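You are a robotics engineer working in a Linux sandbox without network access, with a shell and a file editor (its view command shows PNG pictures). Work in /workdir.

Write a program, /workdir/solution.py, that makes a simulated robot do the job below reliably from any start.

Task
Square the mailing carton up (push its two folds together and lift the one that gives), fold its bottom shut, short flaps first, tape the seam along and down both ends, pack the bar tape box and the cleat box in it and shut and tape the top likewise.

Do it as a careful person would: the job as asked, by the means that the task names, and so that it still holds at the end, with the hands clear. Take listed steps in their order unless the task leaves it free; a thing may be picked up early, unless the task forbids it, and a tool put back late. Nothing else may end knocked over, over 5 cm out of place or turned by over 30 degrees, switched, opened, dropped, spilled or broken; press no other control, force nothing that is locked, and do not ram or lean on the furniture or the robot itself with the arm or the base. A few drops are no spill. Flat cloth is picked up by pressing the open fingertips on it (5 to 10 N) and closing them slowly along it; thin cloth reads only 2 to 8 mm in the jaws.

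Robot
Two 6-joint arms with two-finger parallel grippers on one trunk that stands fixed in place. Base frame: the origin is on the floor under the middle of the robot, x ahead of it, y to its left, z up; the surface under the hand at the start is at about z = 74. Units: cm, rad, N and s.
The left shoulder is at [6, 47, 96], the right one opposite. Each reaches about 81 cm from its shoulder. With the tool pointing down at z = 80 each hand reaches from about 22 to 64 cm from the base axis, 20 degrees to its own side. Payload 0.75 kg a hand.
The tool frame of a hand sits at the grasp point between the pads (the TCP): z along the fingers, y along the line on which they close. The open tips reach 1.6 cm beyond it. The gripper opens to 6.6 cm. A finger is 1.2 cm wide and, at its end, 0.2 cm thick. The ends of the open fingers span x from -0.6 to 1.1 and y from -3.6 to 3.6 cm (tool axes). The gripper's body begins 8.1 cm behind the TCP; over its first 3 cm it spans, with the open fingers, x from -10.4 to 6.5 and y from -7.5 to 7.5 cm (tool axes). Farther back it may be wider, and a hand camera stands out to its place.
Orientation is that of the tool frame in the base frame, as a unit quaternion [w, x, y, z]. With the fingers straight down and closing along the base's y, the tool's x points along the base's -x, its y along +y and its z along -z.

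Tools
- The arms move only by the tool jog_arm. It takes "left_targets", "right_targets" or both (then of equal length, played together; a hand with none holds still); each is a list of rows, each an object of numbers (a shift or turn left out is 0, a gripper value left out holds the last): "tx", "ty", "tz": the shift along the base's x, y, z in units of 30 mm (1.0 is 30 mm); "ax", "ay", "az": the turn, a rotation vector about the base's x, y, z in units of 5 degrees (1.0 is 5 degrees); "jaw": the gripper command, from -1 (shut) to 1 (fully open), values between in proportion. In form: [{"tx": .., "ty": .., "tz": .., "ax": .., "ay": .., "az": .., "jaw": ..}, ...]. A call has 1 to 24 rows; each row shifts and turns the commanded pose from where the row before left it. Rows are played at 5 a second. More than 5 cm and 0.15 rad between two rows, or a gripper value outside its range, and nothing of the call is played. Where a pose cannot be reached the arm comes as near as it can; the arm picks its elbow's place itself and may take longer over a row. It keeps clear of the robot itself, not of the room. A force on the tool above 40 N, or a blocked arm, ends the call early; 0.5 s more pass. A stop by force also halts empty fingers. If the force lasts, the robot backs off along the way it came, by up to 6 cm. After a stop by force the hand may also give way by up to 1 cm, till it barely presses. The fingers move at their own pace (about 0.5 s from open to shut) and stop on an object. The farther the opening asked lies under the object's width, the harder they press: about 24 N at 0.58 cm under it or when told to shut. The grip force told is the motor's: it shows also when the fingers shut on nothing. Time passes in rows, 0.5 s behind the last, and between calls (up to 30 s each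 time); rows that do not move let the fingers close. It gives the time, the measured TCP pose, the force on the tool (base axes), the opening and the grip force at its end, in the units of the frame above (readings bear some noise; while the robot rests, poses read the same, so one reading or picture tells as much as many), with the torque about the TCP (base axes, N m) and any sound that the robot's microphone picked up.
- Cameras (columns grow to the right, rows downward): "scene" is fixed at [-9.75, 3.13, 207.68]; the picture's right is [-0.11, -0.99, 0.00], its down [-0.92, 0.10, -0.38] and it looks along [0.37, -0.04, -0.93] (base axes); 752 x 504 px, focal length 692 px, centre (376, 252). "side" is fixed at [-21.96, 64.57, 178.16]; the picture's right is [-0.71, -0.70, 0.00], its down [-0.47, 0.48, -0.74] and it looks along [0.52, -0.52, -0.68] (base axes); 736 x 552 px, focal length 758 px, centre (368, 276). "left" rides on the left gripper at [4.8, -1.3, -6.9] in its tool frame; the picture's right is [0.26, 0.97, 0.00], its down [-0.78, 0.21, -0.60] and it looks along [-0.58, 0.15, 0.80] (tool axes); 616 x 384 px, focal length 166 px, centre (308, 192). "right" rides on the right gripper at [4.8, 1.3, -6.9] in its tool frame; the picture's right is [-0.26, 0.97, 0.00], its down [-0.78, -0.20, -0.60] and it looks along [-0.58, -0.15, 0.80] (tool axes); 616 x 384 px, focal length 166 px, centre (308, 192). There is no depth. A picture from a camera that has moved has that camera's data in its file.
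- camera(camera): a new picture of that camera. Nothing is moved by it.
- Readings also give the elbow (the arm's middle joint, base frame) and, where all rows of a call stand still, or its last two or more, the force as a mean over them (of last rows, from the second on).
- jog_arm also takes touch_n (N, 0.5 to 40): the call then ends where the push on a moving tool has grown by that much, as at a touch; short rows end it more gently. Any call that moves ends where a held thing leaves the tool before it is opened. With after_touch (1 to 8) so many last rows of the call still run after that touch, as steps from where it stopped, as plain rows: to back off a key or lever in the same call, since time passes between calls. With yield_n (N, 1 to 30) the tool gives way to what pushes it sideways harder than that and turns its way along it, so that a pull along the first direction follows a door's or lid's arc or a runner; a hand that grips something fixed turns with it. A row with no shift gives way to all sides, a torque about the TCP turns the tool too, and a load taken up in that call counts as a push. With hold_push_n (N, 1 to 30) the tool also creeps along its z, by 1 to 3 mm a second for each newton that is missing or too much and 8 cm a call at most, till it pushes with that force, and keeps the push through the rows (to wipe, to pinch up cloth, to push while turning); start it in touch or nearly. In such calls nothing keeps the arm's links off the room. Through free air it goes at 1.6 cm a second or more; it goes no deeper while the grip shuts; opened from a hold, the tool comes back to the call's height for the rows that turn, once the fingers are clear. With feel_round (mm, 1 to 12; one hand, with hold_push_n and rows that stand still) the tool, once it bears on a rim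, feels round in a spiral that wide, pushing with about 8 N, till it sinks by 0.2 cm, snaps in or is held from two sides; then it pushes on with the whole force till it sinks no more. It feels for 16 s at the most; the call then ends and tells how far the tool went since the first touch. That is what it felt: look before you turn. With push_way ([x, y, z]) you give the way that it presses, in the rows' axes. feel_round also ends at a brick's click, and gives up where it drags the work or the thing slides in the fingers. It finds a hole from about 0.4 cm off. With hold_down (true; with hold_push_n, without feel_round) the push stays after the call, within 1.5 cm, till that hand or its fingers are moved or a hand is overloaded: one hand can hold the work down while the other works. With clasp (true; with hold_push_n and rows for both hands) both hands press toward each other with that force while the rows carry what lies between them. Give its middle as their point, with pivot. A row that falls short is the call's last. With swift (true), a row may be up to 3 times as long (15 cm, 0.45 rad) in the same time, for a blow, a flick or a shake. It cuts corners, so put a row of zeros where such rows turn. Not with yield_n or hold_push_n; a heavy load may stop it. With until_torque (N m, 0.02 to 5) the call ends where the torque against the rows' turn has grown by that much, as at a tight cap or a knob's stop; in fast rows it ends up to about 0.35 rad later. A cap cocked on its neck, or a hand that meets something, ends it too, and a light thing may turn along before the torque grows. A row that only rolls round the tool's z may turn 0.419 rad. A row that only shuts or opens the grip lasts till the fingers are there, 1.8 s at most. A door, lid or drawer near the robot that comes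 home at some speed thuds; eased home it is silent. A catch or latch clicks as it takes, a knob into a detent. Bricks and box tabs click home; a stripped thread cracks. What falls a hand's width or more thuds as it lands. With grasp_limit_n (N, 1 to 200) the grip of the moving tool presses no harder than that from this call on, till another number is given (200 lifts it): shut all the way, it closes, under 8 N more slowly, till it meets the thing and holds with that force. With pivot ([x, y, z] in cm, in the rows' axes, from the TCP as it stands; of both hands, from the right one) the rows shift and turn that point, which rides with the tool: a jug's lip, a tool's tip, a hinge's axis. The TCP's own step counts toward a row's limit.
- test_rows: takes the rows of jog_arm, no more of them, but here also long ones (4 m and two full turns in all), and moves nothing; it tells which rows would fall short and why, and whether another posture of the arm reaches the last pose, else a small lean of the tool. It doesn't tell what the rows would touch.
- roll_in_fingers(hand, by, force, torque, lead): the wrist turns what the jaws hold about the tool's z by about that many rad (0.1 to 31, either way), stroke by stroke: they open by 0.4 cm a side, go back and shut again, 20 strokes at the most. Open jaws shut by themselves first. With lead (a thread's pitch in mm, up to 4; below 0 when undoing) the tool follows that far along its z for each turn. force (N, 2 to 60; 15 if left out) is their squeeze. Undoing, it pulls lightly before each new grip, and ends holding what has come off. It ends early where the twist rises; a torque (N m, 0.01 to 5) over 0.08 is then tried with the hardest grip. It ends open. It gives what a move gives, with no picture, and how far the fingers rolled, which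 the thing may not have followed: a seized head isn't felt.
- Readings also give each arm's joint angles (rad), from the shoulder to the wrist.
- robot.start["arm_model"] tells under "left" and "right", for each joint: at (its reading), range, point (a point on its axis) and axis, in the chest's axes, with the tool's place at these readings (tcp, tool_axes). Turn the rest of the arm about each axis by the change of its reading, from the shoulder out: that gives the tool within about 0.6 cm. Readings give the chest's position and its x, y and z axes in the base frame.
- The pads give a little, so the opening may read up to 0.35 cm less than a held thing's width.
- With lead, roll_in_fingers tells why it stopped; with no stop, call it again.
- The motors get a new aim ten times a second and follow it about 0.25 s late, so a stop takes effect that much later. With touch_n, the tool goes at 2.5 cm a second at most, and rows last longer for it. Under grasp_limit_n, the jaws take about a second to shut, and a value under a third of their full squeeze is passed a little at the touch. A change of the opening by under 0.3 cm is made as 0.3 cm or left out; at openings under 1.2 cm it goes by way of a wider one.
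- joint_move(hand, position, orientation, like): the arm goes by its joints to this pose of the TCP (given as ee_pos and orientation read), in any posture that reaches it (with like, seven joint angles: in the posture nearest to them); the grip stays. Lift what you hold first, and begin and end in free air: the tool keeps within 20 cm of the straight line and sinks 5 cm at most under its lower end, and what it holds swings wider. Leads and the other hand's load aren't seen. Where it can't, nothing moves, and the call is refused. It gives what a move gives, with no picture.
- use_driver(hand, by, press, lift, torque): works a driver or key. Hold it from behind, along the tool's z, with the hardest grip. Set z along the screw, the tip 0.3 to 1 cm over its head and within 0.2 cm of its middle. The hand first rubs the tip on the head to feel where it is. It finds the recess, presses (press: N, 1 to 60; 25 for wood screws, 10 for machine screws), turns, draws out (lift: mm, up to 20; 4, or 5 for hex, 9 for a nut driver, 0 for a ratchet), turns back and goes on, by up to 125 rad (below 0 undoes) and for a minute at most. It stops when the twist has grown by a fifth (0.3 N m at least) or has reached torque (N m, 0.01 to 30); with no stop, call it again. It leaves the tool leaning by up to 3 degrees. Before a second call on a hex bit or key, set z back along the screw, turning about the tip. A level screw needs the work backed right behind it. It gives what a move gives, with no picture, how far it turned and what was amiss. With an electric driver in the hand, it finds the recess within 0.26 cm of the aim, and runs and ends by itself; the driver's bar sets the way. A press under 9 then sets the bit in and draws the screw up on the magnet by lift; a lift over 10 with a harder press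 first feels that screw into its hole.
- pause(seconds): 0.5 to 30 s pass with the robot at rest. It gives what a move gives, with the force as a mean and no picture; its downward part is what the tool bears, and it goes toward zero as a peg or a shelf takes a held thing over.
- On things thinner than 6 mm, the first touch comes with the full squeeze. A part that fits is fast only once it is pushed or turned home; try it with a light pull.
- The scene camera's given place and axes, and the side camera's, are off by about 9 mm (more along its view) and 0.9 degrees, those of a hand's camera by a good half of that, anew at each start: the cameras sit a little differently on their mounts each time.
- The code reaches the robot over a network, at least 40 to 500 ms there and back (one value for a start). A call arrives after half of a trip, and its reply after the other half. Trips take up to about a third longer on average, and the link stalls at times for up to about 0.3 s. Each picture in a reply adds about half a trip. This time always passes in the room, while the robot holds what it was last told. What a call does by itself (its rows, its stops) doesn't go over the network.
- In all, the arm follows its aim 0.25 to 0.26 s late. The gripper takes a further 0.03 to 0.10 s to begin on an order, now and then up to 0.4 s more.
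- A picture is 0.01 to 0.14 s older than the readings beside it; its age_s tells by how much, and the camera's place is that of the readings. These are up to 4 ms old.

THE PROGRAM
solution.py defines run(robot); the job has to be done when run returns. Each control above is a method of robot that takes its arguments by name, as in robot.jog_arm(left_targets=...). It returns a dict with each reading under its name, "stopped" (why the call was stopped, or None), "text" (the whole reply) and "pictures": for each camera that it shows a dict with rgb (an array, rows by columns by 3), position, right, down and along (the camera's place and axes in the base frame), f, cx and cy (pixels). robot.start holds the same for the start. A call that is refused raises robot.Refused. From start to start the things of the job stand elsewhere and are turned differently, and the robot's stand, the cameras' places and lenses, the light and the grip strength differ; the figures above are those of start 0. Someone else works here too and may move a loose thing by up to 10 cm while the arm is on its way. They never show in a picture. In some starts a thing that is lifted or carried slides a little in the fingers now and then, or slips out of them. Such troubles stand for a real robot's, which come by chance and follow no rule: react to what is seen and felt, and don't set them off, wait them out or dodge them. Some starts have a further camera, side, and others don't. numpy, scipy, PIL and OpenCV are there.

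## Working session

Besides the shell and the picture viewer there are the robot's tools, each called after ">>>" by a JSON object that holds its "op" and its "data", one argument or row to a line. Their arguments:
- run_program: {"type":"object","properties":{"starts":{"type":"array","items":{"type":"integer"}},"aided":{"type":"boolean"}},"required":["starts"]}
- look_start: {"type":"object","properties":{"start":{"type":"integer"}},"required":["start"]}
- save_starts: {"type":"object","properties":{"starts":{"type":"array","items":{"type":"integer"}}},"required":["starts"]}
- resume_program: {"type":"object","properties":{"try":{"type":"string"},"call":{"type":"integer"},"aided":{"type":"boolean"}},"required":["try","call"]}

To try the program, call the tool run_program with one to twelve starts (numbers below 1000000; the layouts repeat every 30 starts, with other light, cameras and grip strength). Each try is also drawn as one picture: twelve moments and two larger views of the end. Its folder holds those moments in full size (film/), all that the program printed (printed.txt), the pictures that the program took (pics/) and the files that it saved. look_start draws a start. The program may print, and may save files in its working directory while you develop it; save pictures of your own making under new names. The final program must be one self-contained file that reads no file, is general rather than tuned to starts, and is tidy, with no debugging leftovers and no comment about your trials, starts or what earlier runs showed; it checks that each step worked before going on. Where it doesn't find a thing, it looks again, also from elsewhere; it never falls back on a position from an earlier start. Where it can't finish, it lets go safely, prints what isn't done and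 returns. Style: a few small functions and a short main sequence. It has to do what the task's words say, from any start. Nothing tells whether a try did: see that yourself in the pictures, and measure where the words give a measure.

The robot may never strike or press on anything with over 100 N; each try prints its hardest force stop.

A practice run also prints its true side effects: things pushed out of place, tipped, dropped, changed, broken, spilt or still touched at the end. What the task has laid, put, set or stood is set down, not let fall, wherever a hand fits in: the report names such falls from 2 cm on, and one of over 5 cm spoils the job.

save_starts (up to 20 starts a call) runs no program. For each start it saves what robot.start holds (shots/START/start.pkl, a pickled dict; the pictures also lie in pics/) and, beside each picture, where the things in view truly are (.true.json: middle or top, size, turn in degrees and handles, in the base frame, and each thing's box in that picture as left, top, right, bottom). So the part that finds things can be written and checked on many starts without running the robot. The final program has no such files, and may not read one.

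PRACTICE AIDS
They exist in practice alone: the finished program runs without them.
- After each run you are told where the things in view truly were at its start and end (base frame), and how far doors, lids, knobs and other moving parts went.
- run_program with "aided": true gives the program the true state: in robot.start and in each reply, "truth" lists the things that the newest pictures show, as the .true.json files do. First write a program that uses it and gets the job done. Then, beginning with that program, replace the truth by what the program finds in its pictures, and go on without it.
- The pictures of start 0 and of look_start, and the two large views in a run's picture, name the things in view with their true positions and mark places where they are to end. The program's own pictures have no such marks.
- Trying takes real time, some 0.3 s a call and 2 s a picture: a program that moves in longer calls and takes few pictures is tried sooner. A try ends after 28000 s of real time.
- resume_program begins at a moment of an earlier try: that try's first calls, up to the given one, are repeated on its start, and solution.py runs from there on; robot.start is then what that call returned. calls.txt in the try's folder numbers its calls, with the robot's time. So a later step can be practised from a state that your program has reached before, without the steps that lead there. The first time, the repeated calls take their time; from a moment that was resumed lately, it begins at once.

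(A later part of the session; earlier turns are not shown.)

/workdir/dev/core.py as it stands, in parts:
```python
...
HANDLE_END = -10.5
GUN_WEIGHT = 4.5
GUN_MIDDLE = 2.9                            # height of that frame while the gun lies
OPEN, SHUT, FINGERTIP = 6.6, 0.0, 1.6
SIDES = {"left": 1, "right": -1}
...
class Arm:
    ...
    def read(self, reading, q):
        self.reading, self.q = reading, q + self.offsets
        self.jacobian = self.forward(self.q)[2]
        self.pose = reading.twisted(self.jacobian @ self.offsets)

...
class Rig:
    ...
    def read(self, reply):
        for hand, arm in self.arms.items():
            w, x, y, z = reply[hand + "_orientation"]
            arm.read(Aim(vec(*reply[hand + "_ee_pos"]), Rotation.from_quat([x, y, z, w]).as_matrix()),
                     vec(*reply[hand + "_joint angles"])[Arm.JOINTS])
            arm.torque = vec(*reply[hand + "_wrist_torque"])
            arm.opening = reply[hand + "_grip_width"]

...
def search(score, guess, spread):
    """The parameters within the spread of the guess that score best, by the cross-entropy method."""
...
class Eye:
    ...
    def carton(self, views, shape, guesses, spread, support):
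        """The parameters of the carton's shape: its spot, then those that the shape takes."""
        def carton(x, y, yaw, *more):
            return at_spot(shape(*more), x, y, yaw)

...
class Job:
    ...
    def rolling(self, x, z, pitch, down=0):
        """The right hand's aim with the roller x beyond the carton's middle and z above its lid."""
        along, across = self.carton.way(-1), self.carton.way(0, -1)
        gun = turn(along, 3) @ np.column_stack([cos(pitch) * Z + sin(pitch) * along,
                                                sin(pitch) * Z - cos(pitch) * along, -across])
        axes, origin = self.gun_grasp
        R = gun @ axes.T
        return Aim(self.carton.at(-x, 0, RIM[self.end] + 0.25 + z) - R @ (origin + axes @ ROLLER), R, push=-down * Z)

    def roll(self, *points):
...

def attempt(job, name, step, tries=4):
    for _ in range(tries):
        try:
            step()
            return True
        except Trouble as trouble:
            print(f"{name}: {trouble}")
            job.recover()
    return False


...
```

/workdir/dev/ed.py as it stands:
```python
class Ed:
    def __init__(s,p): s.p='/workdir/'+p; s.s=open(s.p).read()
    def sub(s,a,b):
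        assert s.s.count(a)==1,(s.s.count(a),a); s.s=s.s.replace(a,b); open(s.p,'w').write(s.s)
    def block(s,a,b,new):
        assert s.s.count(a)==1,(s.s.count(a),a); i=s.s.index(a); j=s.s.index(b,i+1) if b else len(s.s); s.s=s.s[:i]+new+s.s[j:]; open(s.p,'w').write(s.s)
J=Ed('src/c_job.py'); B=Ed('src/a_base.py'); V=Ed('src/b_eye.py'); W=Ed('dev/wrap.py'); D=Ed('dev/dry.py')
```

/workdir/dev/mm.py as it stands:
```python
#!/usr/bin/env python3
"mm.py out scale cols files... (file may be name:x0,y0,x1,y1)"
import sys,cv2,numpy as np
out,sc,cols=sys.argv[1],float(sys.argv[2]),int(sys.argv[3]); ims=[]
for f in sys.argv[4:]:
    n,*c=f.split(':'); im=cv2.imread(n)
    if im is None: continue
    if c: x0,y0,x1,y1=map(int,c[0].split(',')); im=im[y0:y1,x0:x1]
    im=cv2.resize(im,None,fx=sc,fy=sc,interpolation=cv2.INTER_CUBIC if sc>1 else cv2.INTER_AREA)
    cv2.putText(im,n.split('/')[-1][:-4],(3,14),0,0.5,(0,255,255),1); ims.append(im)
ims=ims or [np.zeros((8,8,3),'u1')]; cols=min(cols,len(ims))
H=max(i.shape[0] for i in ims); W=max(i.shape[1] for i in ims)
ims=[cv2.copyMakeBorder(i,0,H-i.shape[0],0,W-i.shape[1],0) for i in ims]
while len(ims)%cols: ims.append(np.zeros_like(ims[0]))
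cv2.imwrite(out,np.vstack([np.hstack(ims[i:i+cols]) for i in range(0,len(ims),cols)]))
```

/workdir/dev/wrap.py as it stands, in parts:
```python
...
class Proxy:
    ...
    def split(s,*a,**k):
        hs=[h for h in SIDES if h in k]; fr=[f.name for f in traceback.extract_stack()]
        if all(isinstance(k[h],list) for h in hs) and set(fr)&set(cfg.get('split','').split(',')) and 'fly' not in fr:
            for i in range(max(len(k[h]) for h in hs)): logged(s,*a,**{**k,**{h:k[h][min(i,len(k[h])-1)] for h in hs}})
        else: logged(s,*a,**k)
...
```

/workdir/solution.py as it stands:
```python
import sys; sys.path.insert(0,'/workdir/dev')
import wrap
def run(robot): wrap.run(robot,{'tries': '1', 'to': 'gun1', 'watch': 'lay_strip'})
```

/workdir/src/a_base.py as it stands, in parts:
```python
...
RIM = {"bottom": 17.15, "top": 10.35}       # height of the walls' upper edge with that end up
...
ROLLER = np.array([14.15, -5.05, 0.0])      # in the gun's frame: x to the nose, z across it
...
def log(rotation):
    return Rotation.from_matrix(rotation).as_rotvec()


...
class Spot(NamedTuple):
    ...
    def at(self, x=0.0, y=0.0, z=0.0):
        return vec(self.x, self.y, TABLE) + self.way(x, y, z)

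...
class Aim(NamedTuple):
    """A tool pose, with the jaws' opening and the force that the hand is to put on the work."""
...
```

>>> {"op": "run_program", "data": {
  "starts": [1185,1092],
  "aided": true
}}

```text
start 1185: the program ran to its end; ended at 591 s after 282 calls; force stops 0; side effects: none; picture: runs/127_start1185/film.png
truly, at the start (base frame, cm): mailing carton middle [46.4, -4.3, 74.2], turned -102.0 degrees; bar tape box middle [57.0, 17.0, 76.5], turned -90.0 degrees; mailing carton inside top [42.1, -3.4, 81.3], turned -102.0 degrees; cleat box middle [42.9, 14.3, 75.5], turned -179.0 degrees; mailing carton back bottom flap middle [35.1, -16.2, 75.1], turned to 0.0 degrees (shut 90.0, open 0.0); mailing carton back wall middle [43.6, -18.0, 75.1], turned to 178.0 degrees (shut 90.0, open 0.0); mailing carton back top flap middle [52.0, -19.8, 75.1], turned to 0.0 degrees (shut 90.0, open 0.0); mailing carton front bottom flap middle [38.0, -2.6, 74.2], turned to 0.0 degrees (shut 90.0, open 0.0); mailing carton left bottom flap middle [39.0, 0.3, 74.8], turned to 0.0 degrees (shut 90.0, open 0.0); mailing carton left wall middle [47.1, -1.4, 74.8], turned to 2.0 degrees (shut 90.0, open 0.0); mailing carton front top flap middle [54.9, -6.1, 74.2], turned to 0.0 degrees (shut 90.0, open 0.0); mailing carton left top flap middle [55.1, -3.1, 74.8], turned to 0.0 degrees (shut 90.0, open 0.0); red tape gun middle [49.9, -49.1, 76.9], turned 15.0 degrees
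truly, at the end (base frame, cm): mailing carton middle [37.8, -24.9, 86.1], turned -7.0 degrees; bar tape box middle [51.9, 27.6, 76.5], turned -90.0 degrees; mailing carton inside top [38.7, -17.8, 90.6], turned -7.0 degrees; cleat box middle [35.4, 27.5, 75.5], turned 89.0 degrees; mailing carton front bottom flap middle [38.2, -21.4, 91.2], turned to 90.4 degrees (shut 90.0, open 0.0); mailing carton left bottom flap middle [32.3, -17.1, 90.7], turned to 91.7 degrees (shut 90.0, open 0.0); mailing carton left wall middle [28.8, -16.5, 86.1], turned to 87.9 degrees (shut 90.0, open 0.0); mailing carton right bottom flap middle [45.5, -18.6, 90.7], turned to 92.3 degrees (shut 90.0, open 0.0); mailing carton back bottom flap middle [39.6, -14.3, 91.2], turned to 90.4 degrees (shut 90.0, open 0.0); mailing carton front top flap middle [37.8, -24.9, 77.5], turned to 1.2 degrees (shut 90.0, open 0.0); mailing carton right wall middle [49.0, -19.1, 86.1], turned to 87.9 degrees (shut 90.0, open 0.0); mailing carton left top flap middle [28.8, -16.5, 77.9], turned to 0.0 degrees (shut 90.0, open 0.0); mailing carton back wall middle [40.1, -10.7, 86.1], turned to 92.1 degrees (shut 90.0, open 0.0); red tape gun middle [50.3, -49.2, 76.9], turned 15.0 degrees; mailing carton back top flap middle [40.1, -10.9, 77.5], turned to 2.0 degrees (shut 90.0, open 0.0)
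truly, parts that move: mailing carton back bottom flap turns from 90 (shut) to 0 (open) degrees: 0 at the start, -1.4 to 90.4 on the way, 90.4 at the end; mailing carton back wall turns from 90 (shut) to 0 (open) degrees: 178 at the start, 45 to 178 on the way, 92.1 at the end; mailing carton back top flap turns from 90 (shut) to 0 (open) degrees: 0 at the start, -1.4 to 2.4 on the way, 2 at the end; mailing carton front bottom flap turns from 90 (shut) to 0 (open) degrees: 0 at the start, -1.9 to 90.6 on the way, 90.4 at the end; mailing carton left bottom flap turns from 90 (shut) to 0 (open) degrees: 0 at the start, 0 to 156.2 on the way, 91.7 at the end; mailing carton left wall turns from 90 (shut) to 0 (open) degrees: 2 at the start, 2 to 135 on the way, 87.9 at the end; mailing carton front top flap turns from 90 (shut) to 0 (open) degrees: 0 at the start, 0 to 5.4 on the way, 1.2 at the end; mailing carton left top flap turns from 90 (shut) to 0 (open) degrees: 0 at the start, 0 to 0 on the way, 0 at the end

start 1092: the program ran to its end; ended at 651 s after 286 calls; force stops 0; side effects: none; picture: runs/127_start1092/film.png
truly, at the start (base frame, cm): mailing carton middle [44.6, -13.0, 74.2], turned -119.0 degrees; bar tape box middle [52.0, 12.0, 76.5], turned -90.0 degrees; mailing carton inside top [40.7, -10.8, 81.3], turned -119.0 degrees; cleat box middle [36.0, 13.0, 75.5], turned -4.0 degrees; mailing carton back bottom flap middle [30.3, -21.0, 75.1], turned to 0.0 degrees (shut 90.0, open 0.0); mailing carton left bottom flap middle [38.9, -6.3, 74.8], turned to 0.0 degrees (shut 90.0, open 0.0); mailing carton front bottom flap middle [37.1, -8.8, 74.2], turned to 0.0 degrees (shut 90.0, open 0.0); mailing carton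 back wall middle [37.8, -25.2, 75.1], turned to 178.0 degrees (shut 90.0, open 0.0); mailing carton left wall middle [46.1, -10.4, 74.8], turned to 2.0 degrees (shut 90.0, open 0.0); mailing carton back top flap middle [45.3, -29.4, 75.1], turned to 0.0 degrees (shut 90.0, open 0.0); mailing carton left top flap middle [53.3, -14.4, 74.8], turned to 0.0 degrees (shut 90.0, open 0.0); mailing carton front top flap middle [52.2, -17.2, 74.2], turned to 0.0 degrees (shut 90.0, open 0.0); carton leaflet middle [73.9, 9.7, 87.3], turned -93.0 degrees
truly, at the end (base frame, cm): mailing carton middle [38.2, -24.8, 86.1], turned -10.0 degrees; bar tape box middle [52.2, 27.7, 76.5], turned -91.0 degrees; mailing carton inside top [39.5, -17.7, 90.6], turned -10.0 degrees; cleat box middle [35.7, 28.0, 75.5], turned -91.0 degrees; mailing carton front bottom flap middle [38.8, -21.3, 91.2], turned to 90.5 degrees (shut 90.0, open 0.0); mailing carton left bottom flap middle [33.2, -16.7, 90.6], turned to 93.7 degrees (shut 90.0, open 0.0); mailing carton right bottom flap middle [46.2, -18.9, 90.6], turned to 94.2 degrees (shut 90.0, open 0.0); mailing carton left wall middle [29.7, -15.9, 86.1], turned to 88.2 degrees (shut 90.0, open 0.0); mailing carton back bottom flap middle [40.6, -14.3, 91.2], turned to 90.5 degrees (shut 90.0, open 0.0); mailing carton front top flap middle [38.2, -24.7, 77.5], turned to 1.7 degrees (shut 90.0, open 0.0); mailing carton right wall middle [49.7, -19.6, 86.1], turned to 88.2 degrees (shut 90.0, open 0.0); mailing carton left top flap middle [29.7, -15.9, 77.9], turned to 0.0 degrees (shut 90.0, open 0.0); red tape gun middle [47.6, -53.2, 76.9], turned 13.0 degrees; mailing carton back wall middle [41.2, -10.7, 86.1], turned to 91.8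 degrees (shut 90.0, open 0.0); mailing carton back top flap middle [41.2, -10.8, 77.5], turned to 0.8 degrees (shut 90.0, open 0.0)
truly, parts that move: mailing carton back bottom flap turns from 90 (shut) to 0 (open) degrees: 0 at the start, -1.9 to 90.5 on the way, 90.5 at the end; mailing carton left bottom flap turns from 90 (shut) to 0 (open) degrees: 0 at the start, 0 to 155.4 on the way, 93.7 at the end; mailing carton front bottom flap turns from 90 (shut) to 0 (open) degrees: 0 at the start, -1.9 to 90.8 on the way, 90.5 at the end; mailing carton back wall turns from 90 (shut) to 0 (open) degrees: 178 at the start, 45 to 178 on the way, 91.8 at the end; mailing carton left wall turns from 90 (shut) to 0 (open) degrees: 2 at the start, 2 to 135 on the way, 88.2 at the end; mailing carton back top flap turns from 90 (shut) to 0 (open) degrees: 0 at the start, -1.6 to 0.8 on the way, 0.8 at the end; mailing carton left top flap turns from 90 (shut) to 0 (open) degrees: 0 at the start, 0 to 0 on the way, 0 at the end; mailing carton front top flap turns from 90 (shut) to 0 (open) degrees: 0 at the start, 0 to 4.8 on the way, 1.7 at the end
```

```bash
cd /workdir && for s in 1185 1092; do echo == $s; sed -n '/^== tape1/,$p' runs/127_start$s/log.txt | grep -v "unmoved\|thing" | awk '/^#/{printf "%s",$0; next}{print}' | sed 's/ w[0-9.]*  */ /; s/R \[[^]]*\] //; s/lay_strip\|press_on_wall\|roll_lid//' | tail -n 27 | cut -c1-170; done
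```

```text
== 1185
#217 :1267 d[ 1.6 -0.3  0.2] F[ -4.  -7. -10.] T[ 0.   -1.23  0.07] roller [11.5 -0.5 -0.9] u 167 lean 2 beta 24 (38.9,-18.1,173.0)
#219 :1268 d[ 0.3  1.2 -0.3] F[11.  6.  2.] T[-0.1   0.33  0.14] roller [8.9 0.9 1.9] u 164 lean 2 beta 24 (38.9,-18.1,173.0)
#221 :1256 d[0.1 0.2 0.1] F[ 5.  3. 10.] T[ 0.05 -0.08  0.04] roller [ 8.4 -0.2  1.2] u 161 lean 2 beta 24 (38.9,-18.1,173.0)
#223 :1256 d[ 0.5 -0.  -0. ] F[7. 2. 8.] T[-0.13 -0.29  0.13] roller [ 6.1 -0.7  1.2] u 161 lean 1 beta 24 (38.9,-18.1,173.0)
#225 :1270 L [ 41.1 -10.2  92.8] d[ 0.  -0.2  0.4] F[-7.  8. 27.] T[-0.37  0.85  0.  ] box [37.7, -25.2, 86.1] yaw -7 tilt 90 wall 87.9 b:95,92,91,90 t:0,?,4,0
   227 held_gun q0.64 (0.1,-0.0,1.2,26.6) e(-0.1,-0.1,0.0)
   229 under_gun q0.39 (38.9,-17.5,172.4) e(0.0,0.6,-0.6) 95,92,91,90
#230 :1256 d[0.5 0.3 0. ] F[6. 2. 8.] T[-0.29 -0.31  0.08] roller [2.8 0.6 1.2] u 161 lean 4 beta 24 (38.9,-18.0,173.0)
#232 :1256 d[ 0.3  0.5 -0. ] F[6. 3. 8.] T[-0.03 -0.2   0.08] roller [-1.4  0.9  1.2] u 161 lean 4 beta 24 (38.9,-18.0,173.0)
#234 :1256 d[0.3 0.4 0. ] F[5. 3. 5.] T[ 0.04 -0.22  0.07] roller [-5.3  0.8  1.2] u 161 lean 4 beta 24 (38.9,-18.0,173.0)
#236 :1256 d[-0.   0.7 -1. ] F[ 4.  6. -1.] T[0.13 0.2  0.13] roller [-14.    0.6   0.1] u 162 lean 2 beta 24 (38.9,-18.0,173.0)
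#239 :1273 d[0.2 1.  0.8] F[ 1.  0. -2.] T[-0.11  0.6   0.08] roller [-14.5   2.1  -0. ] u 118 lean 3 beta 25 (38.9,-18.0,173.0)
   241 held_gun q0.65 (0.1,-0.1,1.3,27.0) e(-0.2,-0.5,0.0)
   243 under_gun q0.50 (39.0,-17.4,173.4) e(0.2,0.6,0.4) 95,92,90,90
#244 :1242 d[ 0.1  0.3 -0.1] F[-3.  6. -4.] T[-0.13  0.36 -0.13] roller [-14.2   1.3  -1.4] u 118 lean 4 beta 25 (38.9,-18.0,173.0)
#246 :1243 d[ 0.2  0.1 -0.5] F[-4.  6. -4.] T[-0.11  0.39 -0.23] roller [-12.5   1.1  -1.8] u 118 lean 4 beta 25 (38.9,-18.0,173.0)
#248 :1246 d[-0.2  0.2 -0.6] F[-5.  6. -5.] T[ 0.02  0.66 -0.26] roller [-11.7   1.4  -2.3] u 120 lean 5 beta 25 (38.9,-18.0,173.0)
#250 :1246 d[-0.4  0.  -0.5] F[-8.  6. -4.] T[ 0.1   0.75 -0.24] roller [-11.6   1.4  -2.6] u 121 lean 5 beta 25 (38.9,-18.0,173.0)
#252 :1246 d[-0.6 -0.  -0.4] F[-9.  6. -5.] T[ 0.08  0.87 -0.19] roller [-11.7   1.5  -3.2] u 123 lean 6 beta 24 (38.9,-18.0,173.0)
#254 :1246 d[-0.8 -0.1 -0.4] F[-11.   7.  -5.] T[ 0.16  1.26 -0.17] roller [-11.7   1.6  -3.4] u 124 lean 6 beta 24 (38.9,-18.0,173.0)
#256 :1276 d[-0.9 -0.2 -0.4] F[-7.  2.  0.] T[-0.03  1.35 -0.13] roller [-11.8   1.4  -5.1] u 125 lean 6 beta 24 (38.9,-18.0,173.0)
#259 :1277 d[-0.  -0.7 -0.7] F[ -2.  -4. -10.] T[ 0.12  0.15 -0.1 ] roller [-19.1  -0.1   4.1] u 163 lean 5 beta 24 (39.0,-17.8,173.0)
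   272 standing q0.62 (38.8,-17.2,171.9) e(-0.1,0.6,-1.1) 92,92,90,90
   273 taped True 0.45,0.51,0.55,0.57,0.57
   275 taped True 0.67
   279 taped True 0.46
end 282 real 686
== 1092
#221 :1267 d[ 1.7 -0.5  0.1] F[ -2.  -6. -11.] T[-0.09 -1.53  0.01] roller [11.6 -0.2 -0.7] u 166 lean 4 beta 28 (39.7,-17.9,170.0)
#223 :1268 d[ 0.5  1.2 -0.5] F[12.  5.  1.] T[-0.07  0.31  0.07] roller [8.9 1.  2.1] u 164 lean 4 beta 29 (39.7,-17.9,170.0)
#225 :1256 d[ 0.1  0.4 -0.1] F[5. 3. 9.] T[0.14 0.07 0.13] roller [8.4 0.  1.2] u 162 lean 3 beta 29 (39.7,-17.9,170.0)
#227 :1256 d[ 0.5 -0.2 -0. ] F[7. 2. 8.] T[-0.1  -0.33  0.11] roller [ 6.  -0.7  1.2] u 161 lean 2 beta 30 (39.7,-17.9,170.0)
#229 :1270 L [ 42.3 -10.6  92.9] d[ 0.1 -0.3  0.5] F[-4.  5. 28.] T[-0.31  0.95 -0.04] box [38.1, -24.9, 86.1] yaw -10 tilt 90 wall 88.2 b:99,94,91,90 t:0,?,3,-0
   231 held_gun q0.66 (0.4,-0.1,1.3,31.0) e(0.1,-0.4,-0.3)
   233 under_gun q0.64 (39.9,-17.6,172.4) e(0.3,0.3,2.4) 99,94,91,90
#234 :1256 d[ 0.4  0.2 -0.3] F[6. 4. 8.] T[-0.1  -0.18  0.01] roller [2.9 0.7 1.2] u 162 lean 5 beta 28 (39.7,-17.9,170.0)
#236 :1256 d[0.6 0.4 0. ] F[5. 2. 8.] T[-0.02 -0.29  0.11] roller [-0.8  0.5  1.2] u 161 lean 4 beta 29 (39.7,-17.9,170.0)
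#238 :1256 d[ 0.3  0.5 -0. ] F[5. 3. 8.] T[-0.02 -0.12  0.11] roller [-5.1  0.4  1.2] u 161 lean 4 beta 29 (39.7,-17.9,170.0)
#240 :1256 d[ 0.   0.6 -1.1] F[4. 7. 0.] T[0.12 0.16 0.1 ] roller [-13.7  -0.5  -0. ] u 162 lean 3 beta 29 (39.7,-17.9,170.0)
#243 :1273 d[0.4 1.3 0.7] F[ 1.  0. -1.] T[-0.08  0.52  0.05] roller [-14.7   1.1  -0.2] u 118 lean 5 beta 29 (39.7,-17.9,170.0)
   245 held_gun q0.74 (0.4,-0.1,1.4,30.7) e(0.3,-0.2,0.1)
   247 under_gun q0.65 (40.0,-17.3,170.7) e(0.3,0.6,0.7) 98,94,91,90
#248 :1242 d[ 0.2  0.4 -0.2] F[ 2. -7. -4.] T[-0.09  0.41 -0.16] roller [-14.2   1.1  -1.3] u 118 lean 4 beta 29 (39.7,-17.9,170.0)
#250 :1243 d[ 0.1  0.1 -0.5] F[-4.  5. -5.] T[-0.05  0.34 -0.17] roller [-12.9   0.7  -1.7] u 118 lean 4 beta 29 (39.7,-17.9,170.0)
#252 :1246 d[-0.1  0.1 -0.6] F[-5.  7. -5.] T[-0.04  0.5  -0.17] roller [-11.7   1.   -2. ] u 119 lean 4 beta 29 (39.7,-17.9,170.0)
#254 :1246 d[-0.4  0.1 -0.6] F[-7.  6. -5.] T[ 0.    0.67 -0.2 ] roller [-11.6   1.1  -2.4] u 120 lean 5 beta 29 (39.7,-17.9,170.0)
#256 :1246 d[-0.5 -0.1 -0.7] F[-8.  6. -4.] T[-0.03  0.79 -0.21] roller [-11.7   1.2  -3. ] u 122 lean 6 beta 28 (39.7,-17.9,170.0)
#258 :1246 d[-0.7 -0.2 -0.5] F[-9.  6. -5.] T[ 0.11  1.01 -0.27] roller [-11.8   1.6  -3.5] u 125 lean 8 beta 27 (39.7,-17.8,170.0)
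#260 :1276 d[-0.7 -0.2 -0.4] F[-6.  2.  0.] T[ 0.04  1.09 -0.07] roller [-11.7   1.3  -4.9] u 124 lean 7 beta 27 (39.7,-17.8,170.0)
#263 :1277 d[-0.1 -0.5 -0.9] F[ -3.  -4. -11.] T[ 0.17  0.16 -0.01] roller [-19.3   0.7   4.1] u 164 lean 7 beta 27 (39.7,-17.8,170.0)
   276 standing q0.86 (40.0,-17.4,168.1) e(0.3,0.4,-1.9) 94,94,90,90
   277 taped True 0.45,0.51,0.53,0.55,0.55
   279 taped True 0.66
   283 taped True 0.48
end 286 real 731
```

```bash
cd /workdir && cat > /tmp/s.py <<'E'
import glob,re,numpy as np
rows={0:[],1:[],2:[]}
for f in sorted(glob.glob('runs/11[3-9]*/log.txt')+glob.glob('runs/12[2-7]*/log.txt')):
    L=open(f).read().split('\n'); k=0; out=[]
    for i,l in enumerate(L):
        if 'standing' in l: k=0
        if ' held_gun ' in l and ' e(' in l:
            u=next((m for m in L[i+1:i+3] if 'under_gun' in m and ' e(' in m),None)
            if u and k<3:
                h=[float(x) for x in re.search(r' e\(([^)]*)\)',l).group(1).split(',')]; c=[float(x) for x in re.search(r' e\(([^)]*)\)',u).group(1).split(',')]
                if abs(c[2])<10:
                    lat=c[1]+(12,5,-12)[k]*np.radians(c[2])-h[1]; rows[k].append((lat,h[1],c[1],c[2],c[0]-h[0],-h[2]))
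                    if k==2: out.append('%.1f'%lat)
        if ' held_gun ' in l: k+=1
    if out: print(f.split('/')[1][4:],*out,end=' | ')
print()
for k,r in rows.items(): r=np.array(r); print(k,len(r),'lat,held,carton,yaw,along,z mean',r.mean(0).round(2),'sd',r.std(0).round(2),'range',r[:,0].min().round(1),r[:,0].max().round(1))
E
python3 /tmp/s.py; grep -l roller runs/*/log.txt | tail -12 | while read f; do echo -n "$f: "; grep -A1 "press_on_wall" $f | grep -o "roller \[ *-1[12][^]]*\]" | awk '{gsub(/[\[\]]/," "); printf "%s/%s ",$3,$4}'; echo; done
```

```text
start0 0.6 0.5 0.6 0.5 | start3 -0.1 0.1 | start4 0.1 0.2 | start6 0.3 0.4 | start7 0.8 1.2 | start10 -0.1 0.5 | start14 -0.0 0.2 | start15 0.5 0.8 | start12 0.6 0.3 | start17 -0.3 -0.1 | start19 0.6 0.8 | start22 0.4 0.1 | start23 -0.2 0.2 | start24 0.2 0.9 | start25 -0.4 0.2 | start11 1.4 1.2 | start26 0.5 0.3 | start27 0.5 0.2 | start28 0.7 0.3 | start8 0.3 0.5 | start1092 0.7 | start1185 1.0 | 
0 44 lat,held,carton,yaw,along,z mean [ 0.19 -0.21  0.05 -0.29 -0.25  0.21] sd [0.31 0.45 0.25 0.8  0.18 0.15] range -0.4 0.9
1 44 lat,held,carton,yaw,along,z mean [ 0.29 -0.27  0.03 -0.06  0.1   0.16] sd [0.33 0.42 0.23 1.05 0.31 0.14] range -0.4 1.1
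2 44 lat,held,carton,yaw,along,z mean [ 0.41 -0.27  0.22  0.41 -0.21  0.11] sd [0.39 0.36 0.21 0.86 0.3  0.13] range -0.4 1.4
runs/095_start9/log.txt: 
runs/096_start9/log.txt: 
runs/097_start9/log.txt: 
runs/098_start9/log.txt: 
runs/099_start9/log.txt: 
runs/100_start9/log.txt: 
runs/101_start9/log.txt: 0.3/-0.8 0.5/-0.8 0.4/-1. 0.7/-1.4 0.8/-1.9 
runs/102_start9/log.txt: 0.2/-1. 0.4/-1.4 0.8/-1.8 0.8/-2.5 0.9/-3. 
runs/105_start20/log.txt: 
runs/106_start20/log.txt: -0.2/-1.7 0.1/-2.1 0.3/-2.6 0.5/-3. 0.7/-3.6 0.5/-1.3 0.6/-1.8 0.6/-2.4 0.4/-2.9 0.7/-3.3 
runs/127_start1092/log.txt: 0.7/-1.7 1./-2. 1.1/-2.4 1.2/-3. 1.6/-3.5 
runs/127_start1185/log.txt: 1.1/-1.8 1.4/-2.3 1.4/-2.6 1.5/-3.2 1.6/-3.4 
```

```bash
cd /workdir && PYTHONPATH=dev python3 - <<'E'
from ed import *
J.sub('''        return Aim(self.carton.at(-x, 0, RIM[self.end] + 0.25 + z) - R @ (origin + axes @ ROLLER), R, push=-down * Z)
''','''        aside = np.interp(x, (-11, 8), ASIDE)      # pressing twists the wrist farther than it reads
        roller = self.carton.at(-x, aside, RIM[self.end] + 0.25 + z)
        return Aim(roller - R @ (origin + axes @ ROLLER), R, push=-down * Z)
''')
B.sub("GUN_WEIGHT = 4.5\n","GUN_WEIGHT = 4.5\nASIDE = (0.9, 0.1)\n")
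E
dev/prep from=127_start1185:tape1 to=gun1 tries=1 watch=press_on_wall "x=core.ASIDE=(-0.5,0.1)"
cat > dev/nl <<'E'
#!/bin/bash
for f in /workdir/runs/$1*/log.txt; do echo -n "$(basename $(dirname $f)): "; grep -A1 "press_on_wall" $f | grep -o "roller \[ *-1[12][^]]*\]" | awk '{gsub(/[\[\]]/," "); printf "%s/%s ",$3,$4}'; grep -h "taped" $f | awk '{printf "%s %s ",$3,$4}'; echo; done
E
chmod +x dev/nl
```

```text
resume 127_start1185 call 156
```

>>> {"op": "resume_program", "data": {
  "try": "127_start1185",
  "call": 165,
  "aided": true
}}

```text
start 1185: the program ran to its end; ended at 426 s after 17 calls; force stops 0; side effects: none; picture: runs/128_start1185/film.png
truly, at the start (base frame, cm): mailing carton middle [46.4, -4.3, 74.2], turned -102.0 degrees; bar tape box middle [57.0, 17.0, 76.5], turned -90.0 degrees; mailing carton inside top [42.1, -3.4, 81.3], turned -102.0 degrees; cleat box middle [42.9, 14.3, 75.5], turned -179.0 degrees; mailing carton back bottom flap middle [35.1, -16.2, 75.1], turned to 0.0 degrees (shut 90.0, open 0.0); mailing carton back wall middle [43.6, -18.0, 75.1], turned to 178.0 degrees (shut 90.0, open 0.0); mailing carton back top flap middle [52.0, -19.8, 75.1], turned to 0.0 degrees (shut 90.0, open 0.0); mailing carton front bottom flap middle [38.0, -2.6, 74.2], turned to 0.0 degrees (shut 90.0, open 0.0); mailing carton left bottom flap middle [39.0, 0.3, 74.8], turned to 0.0 degrees (shut 90.0, open 0.0); mailing carton left wall middle [47.1, -1.4, 74.8], turned to 2.0 degrees (shut 90.0, open 0.0); mailing carton front top flap middle [54.9, -6.1, 74.2], turned to 0.0 degrees (shut 90.0, open 0.0); mailing carton left top flap middle [55.1, -3.1, 74.8], turned to 0.0 degrees (shut 90.0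, open 0.0); red tape gun middle [49.9, -49.1, 76.9], turned 15.0 degrees
truly, at the end (base frame, cm): mailing carton middle [36.3, -30.2, 86.1], turned -7.0 degrees; bar tape box middle [51.9, 27.6, 76.5], turned -90.0 degrees; mailing carton inside top [37.2, -23.1, 90.6], turned -7.0 degrees; cleat box middle [35.4, 27.5, 75.5], turned 89.0 degrees; mailing carton front bottom flap middle [36.4, -29.7, 94.7], turned to 7.8 degrees (shut 90.0, open 0.0); mailing carton left bottom flap middle [30.9, -22.4, 90.8], turned to 91.1 degrees (shut 90.0, open 0.0); mailing carton left wall middle [27.4, -21.8, 86.1], turned to 87.2 degrees (shut 90.0, open 0.0); mailing carton right bottom flap middle [44.1, -23.8, 90.8], turned to 91.0 degrees (shut 90.0, open 0.0); mailing carton back bottom flap middle [38.8, -16.0, 94.8], turned to -0.8 degrees (shut 90.0, open 0.0); mailing carton front top flap middle [36.3, -30.2, 77.5], turned to -0.4 degrees (shut 90.0, open 0.0); mailing carton back wall middle [38.8, -16.0, 86.1], turned to 92.8 degrees (shut 90.0, open 0.0); mailing carton left top flap middle [27.4, -21.8, 77.9], turned to 0.0 degrees (shut 90.0, open 0.0); red tape gun middle [49.9, -49.1, 76.9], turned 15.0 degrees; mailing carton back top flap middle [38.8, -16.0, 77.5], turned to -0.0 degrees (shut 90.0, open 0.0)
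truly, parts that move: mailing carton back bottom flap turns from 90 (shut) to 0 (open) degrees: 0 at the start, -1.4 to 0.7 on the way, -0.8 at the end; mailing carton back wall turns from 90 (shut) to 0 (open) degrees: 178 at the start, 45 to 178 on the way, 92.8 at the end; mailing carton back top flap turns from 90 (shut) to 0 (open) degrees: 0 at the start, -1 to 0.6 on the way, -0 at the end; mailing carton front bottom flap turns from 90 (shut) to 0 (open) degrees: 0 at the start, -1.9 to 7.8 on the way, 7.8 at the end; mailing carton left bottom flap turns from 90 (shut) to 0 (open) degrees: 0 at the start, 0 to 156.2 on the way, 91.1 at the end; mailing carton left wall turns from 90 (shut) to 0 (open) degrees: 2 at the start, 2 to 135 on the way, 87.2 at the end; mailing carton front top flap turns from 90 (shut) to 0 (open) degrees: 0 at the start, -0.4 to 4 on the way, -0.4 at the end; mailing carton left top flap turns from 90 (shut) to 0 (open) degrees: 0 at the start, 0 to 0 on the way, 0 at the end
```

>>> {"op": "resume_program", "data": {
  "try": "127_start1185",
  "call": 156,
  "aided": true
}}

```text
start 1185: the program ran to its end; ended at 592 s after 116 calls; force stops 0; side effects: none; picture: runs/129_start1185/film.png
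truly, at the start (base frame, cm): mailing carton middle [46.4, -4.3, 74.2], turned -102.0 degrees; bar tape box middle [57.0, 17.0, 76.5], turned -90.0 degrees; mailing carton inside top [42.1, -3.4, 81.3], turned -102.0 degrees; cleat box middle [42.9, 14.3, 75.5], turned -179.0 degrees; mailing carton back bottom flap middle [35.1, -16.2, 75.1], turned to 0.0 degrees (shut 90.0, open 0.0); mailing carton back wall middle [43.6, -18.0, 75.1], turned to 178.0 degrees (shut 90.0, open 0.0); mailing carton back top flap middle [52.0, -19.8, 75.1], turned to 0.0 degrees (shut 90.0, open 0.0); mailing carton front bottom flap middle [38.0, -2.6, 74.2], turned to 0.0 degrees (shut 90.0, open 0.0); mailing carton left bottom flap middle [39.0, 0.3, 74.8], turned to 0.0 degrees (shut 90.0, open 0.0); mailing carton left wall middle [47.1, -1.4, 74.8], turned to 2.0 degrees (shut 90.0, open 0.0); mailing carton front top flap middle [54.9, -6.1, 74.2], turned to 0.0 degrees (shut 90.0, open 0.0); mailing carton left top flap middle [55.1, -3.1, 74.8], turned to 0.0 degrees (shut 90.0, open 0.0); red tape gun middle [49.9, -49.1, 76.9], turned 15.0 degrees
truly, at the end (base frame, cm): mailing carton middle [37.9, -25.1, 86.1], turned -6.0 degrees; bar tape box middle [51.9, 27.6, 76.5], turned -90.0 degrees; mailing carton inside top [38.6, -17.9, 90.6], turned -6.0 degrees; cleat box middle [35.4, 27.5, 75.5], turned 89.0 degrees; mailing carton front bottom flap middle [38.3, -21.5, 91.2], turned to 90.5 degrees (shut 90.0, open 0.0); mailing carton left bottom flap middle [32.2, -17.3, 90.6], turned to 93.8 degrees (shut 90.0, open 0.0); mailing carton left wall middle [28.7, -16.8, 86.1], turned to 88.3 degrees (shut 90.0, open 0.0); mailing carton right bottom flap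 middle [45.4, -18.6, 90.6], turned to 94.1 degrees (shut 90.0, open 0.0); mailing carton back bottom flap middle [39.4, -14.4, 91.2], turned to 90.5 degrees (shut 90.0, open 0.0); mailing carton front top flap middle [37.9, -24.9, 77.5], turned to 1.9 degrees (shut 90.0, open 0.0); mailing carton right wall middle [49.0, -19.0, 86.1], turned to 88.3 degrees (shut 90.0, open 0.0); mailing carton left top flap middle [28.7, -16.8, 77.9], turned to 0.0 degrees (shut 90.0, open 0.0); mailing carton back wall middle [39.8, -10.8, 86.1], turned to 91.7 degrees (shut 90.0, open 0.0); red tape gun middle [50.0, -49.2, 76.9], turned 15.0 degrees; mailing carton back top flap middle [39.8, -10.9, 77.5], turned to 1.5 degrees (shut 90.0, open 0.0)
truly, parts that move: mailing carton back bottom flap turns from 90 (shut) to 0 (open) degrees: 0 at the start, -1.4 to 90.5 on the way, 90.5 at the end; mailing carton back wall turns from 90 (shut) to 0 (open) degrees: 178 at the start, 45 to 178 on the way, 91.7 at the end; mailing carton back top flap turns from 90 (shut) to 0 (open) degrees: 0 at the start, -1.6 to 1.5 on the way, 1.5 at the end; mailing carton front bottom flap turns from 90 (shut) to 0 (open) degrees: 0 at the start, -1.9 to 90.7 on the way, 90.5 at the end; mailing carton left bottom flap turns from 90 (shut) to 0 (open) degrees: 0 at the start, 0 to 156.2 on the way, 93.8 at the end; mailing carton left wall turns from 90 (shut) to 0 (open) degrees: 2 at the start, 2 to 135 on the way, 88.3 at the end; mailing carton front top flap turns from 90 (shut) to 0 (open) degrees: 0 at the start, 0 to 5.3 on the way, 1.9 at the end; mailing carton left top flap turns from 90 (shut) to 0 (open) degrees: 0 at the start, 0 to 0 on the way, 0 at the end
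```

```bash
cd /workdir && dev/nl 129; dev/prep from=127_start1185:tape1 to=gun1 tries=1 watch=press_on_wall "x=core.ASIDE=(2.3,0.1)"
```

```text
129_start1185: 1.4/-1.6 1.4/-1.9 1.6/-2.3 1.8/-2.8 1.9/-3.4 2./-3.4 True 0.45,0.51,0.56,0.57,0.58 False 0.00 
resume 127_start1185 call 156
```

>>> {"op": "resume_program", "data": {
  "try": "127_start1185",
  "call": 156,
  "aided": true
}}

```text
start 1185: the program ran to its end; ended at 593 s after 110 calls; force stops 0; side effects: none; picture: runs/130_start1185/film.png
truly, at the start (base frame, cm): mailing carton middle [46.4, -4.3, 74.2], turned -102.0 degrees; bar tape box middle [57.0, 17.0, 76.5], turned -90.0 degrees; mailing carton inside top [42.1, -3.4, 81.3], turned -102.0 degrees; cleat box middle [42.9, 14.3, 75.5], turned -179.0 degrees; mailing carton back bottom flap middle [35.1, -16.2, 75.1], turned to 0.0 degrees (shut 90.0, open 0.0); mailing carton back wall middle [43.6, -18.0, 75.1], turned to 178.0 degrees (shut 90.0, open 0.0); mailing carton back top flap middle [52.0, -19.8, 75.1], turned to 0.0 degrees (shut 90.0, open 0.0); mailing carton front bottom flap middle [38.0, -2.6, 74.2], turned to 0.0 degrees (shut 90.0, open 0.0); mailing carton left bottom flap middle [39.0, 0.3, 74.8], turned to 0.0 degrees (shut 90.0, open 0.0); mailing carton left wall middle [47.1, -1.4, 74.8], turned to 2.0 degrees (shut 90.0, open 0.0); mailing carton front top flap middle [54.9, -6.1, 74.2], turned to 0.0 degrees (shut 90.0, open 0.0); mailing carton left top flap middle [55.1, -3.1, 74.8], turned to 0.0 degrees (shut 90.0, open 0.0); red tape gun middle [49.9, -49.1, 76.9], turned 15.0 degrees
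truly, at the end (base frame, cm): mailing carton middle [37.5, -24.8, 86.1], turned -6.0 degrees; bar tape box middle [51.9, 27.6, 76.5], turned -90.0 degrees; mailing carton inside top [38.3, -17.7, 90.6], turned -6.0 degrees; cleat box middle [35.4, 27.5, 75.5], turned 89.0 degrees; mailing carton front bottom flap middle [37.9, -21.3, 91.2], turned to 90.5 degrees (shut 90.0, open 0.0); mailing carton left bottom flap middle [31.9, -17.1, 90.5], turned to 94.4 degrees (shut 90.0, open 0.0); mailing carton left wall middle [28.3, -16.6, 86.1], turned to 88.4 degrees (shut 90.0, open 0.0); mailing carton right bottom flap middle [45.1, -18.3, 90.5], turned to 94.8 degrees (shut 90.0, open 0.0); mailing carton back bottom flap middle [39.0, -14.2, 91.2], turned to 90.6 degrees (shut 90.0, open 0.0); mailing carton front top flap middle [37.5, -24.8, 77.5], turned to 0.3 degrees (shut 90.0, open 0.0); mailing carton right wall middle [48.6, -18.8, 86.1], turned to 88.4 degrees (shut 90.0, open 0.0); mailing carton left top flap middle [28.3, -16.6, 77.9], turned to 0.0 degrees (shut 90.0, open 0.0); mailing carton back wall middle [39.4, -10.6, 86.1], turned to 91.6 degrees (shut 90.0, open 0.0); red tape gun middle [50.5, -49.1, 76.9], turned 15.0 degrees; mailing carton right top flap middle [48.6, -18.8, 77.9], turned to -0.0 degrees (shut 90.0, open 0.0); mailing carton back top flap middle [39.4, -10.7, 77.5], turned to 2.0 degrees (shut 90.0, open 0.0)
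truly, parts that move: mailing carton back bottom flap turns from 90 (shut) to 0 (open) degrees: 0 at the start, -0.8 to 90.6 on the way, 90.6 at the end; mailing carton back wall turns from 90 (shut) to 0 (open) degrees: 178 at the start, 91.4 to 178 on the way, 91.6 at the end; mailing carton back top flap turns from 90 (shut) to 0 (open) degrees: 0 at the start, -1.7 to 3.3 on the way, 2 at the end; mailing carton front bottom flap turns from 90 (shut) to 0 (open) degrees: 0 at the start, -1.9 to 90.8 on the way, 90.5 at the end; mailing carton left bottom flap turns from 90 (shut) to 0 (open) degrees: 0 at the start, 0 to 99.6 on the way, 94.4 at the end; mailing carton left wall turns from 90 (shut) to 0 (open) degrees: 2 at the start, 2 to 88.6 on the way, 88.4 at the end; mailing carton front top flap turns from 90 (shut) to 0 (open) degrees: 0 at the start, 0 to 5.9 on the way, 0.3 at the end; mailing carton left top flap turns from 90 (shut) to 0 (open) degrees: 0 at the start, 0 to 0 on the way, 0 at the end
```

```bash
cd /workdir && dev/nl 130
```

```text
130_start1185: -0.8/-1.7 -0.9/-2.5 -0.8/-2.8 -0.7/-3.4 -0.9/-3.5 True 0.46,0.52,0.55,0.58,0.57 True 0.64 True 0.43 
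```

```bash
cd /workdir && PYTHONPATH=dev python3 - <<'E'
from ed import *
J.sub("np.interp(x, (-11, 8), ASIDE)      #","np.interp(x, (-11, 8), (0.9, 0.1))      #")
B.sub("ASIDE = (0.9, 0.1)\n","")
J.sub("def attempt(job, name, step, tries=4):","def attempt(job, name, step, tries=6):")
E
ls runs/126_start1123/pics/*.png | xargs -n1 basename | sed 's/.png//' | awk -F_ '$1<135{printf "%s%s ",$1,substr($2,1,1)}'
```

```text
000l 000r 000s 000s 002s 003s 006l 008l 011l 014l 016l 020r 023r 025r 028r 032r 035s 036s 037s 038s 041r 042s 043s 047l 050l 065s 068l 070l 073l 087s 089l 092l 094l 107l 111l 113l 123l 125l 128l 
```

```bash
cd /workdir && a=runs/126_start1123/pics; python3 dev/mm.py m.png 0.5 4 $a/050_left.png $a/065_scene.png $a/073_left.png $a/087_scene.png $a/089_left.png $a/094_left.png $a/107_left.png $a/113_left.png
```

```text
(no output)
```

View /workdir/m.png

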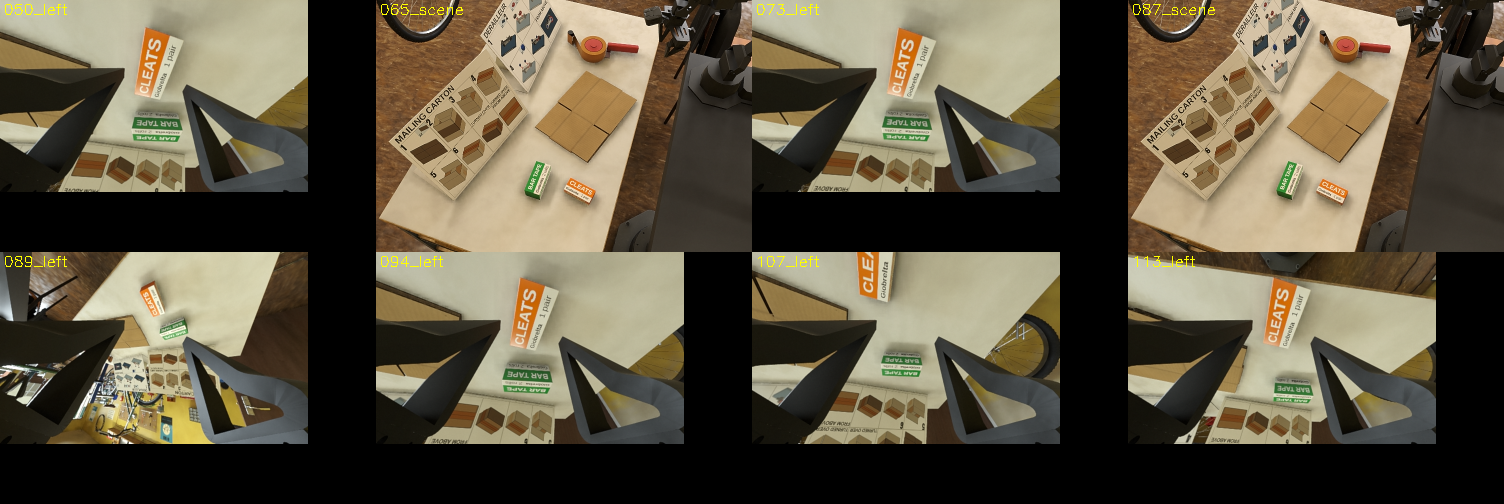

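```bash
cd /workdir && dev/final && wc -l solution.py && head -50 solution.py
```

```text
1385 solution.py
1385 solution.py
"""Squares a flat mailing carton up, tapes its bottom, packs two boxes and tapes its top.

Units are cm, N and degrees, in the robot's base frame. In a carton's own frame x runs
along the seam, y across it and z up from the table.
"""
from contextlib import suppress
from typing import NamedTuple

import cv2
import numpy as np
from scipy.optimize import least_squares
from scipy.spatial.transform import Rotation

TABLE = 74.0
LENGTH, WIDTH, DEPTH, BOARD = 20.0, 14.0, 10.1, 0.35
LONG_FLAP, SHORT_FLAP = 7.0, 6.6
FLAP_REACH = (12.2, 11.8)                   # from the middle of a long and a short wall to the ends of its flaps
OUTSIDE = (10.35, 7.3)                      # from the carton's middle to its outer faces
RIM = {"bottom": 17.15, "top": 10.35}       # height of the walls' upper edge with that end up
BOXES = {"bar tape box": (11.0, 5.2, 5.0), "cleat box": (9.5, 4.8, 3.0)}
GUN = "tape gun"
GUN_GRASP = (0.4, 0.0, 1.6, 24.0)           # as gun_in_hand takes it
ROLLER = np.array([14.15, -5.05, 0.0])      # in the gun's frame: x to the nose, z across it
HANDLE = np.array([-5.5, -1.73, 0.0])
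HANDLE_END = -10.5
GUN_WEIGHT = 4.5
GUN_MIDDLE = 2.9                            # height of that frame while the gun lies
OPEN, SHUT, FINGERTIP = 6.6, 0.0, 1.6
SIDES = {"left": 1, "right": -1}
X, Y, Z = np.eye(3)
RANDOM = np.random.default_rng(0)


class Trouble(Exception):
    """A step did not go as it should."""


class Slipped(Trouble):
    """Something left the fingers."""


def require(condition, complaint):
    if not condition:
        raise Trouble(complaint)


# ---------------------------------------------------------------- geometry

def vec(*numbers):
    return np.array(numbers, float)
```

```bash
cd /workdir && cp solution.py hist/final_131.py && md5sum solution.py
```

```text
7b57c17de29603e3e9e94643374b3c7d  solution.py
```

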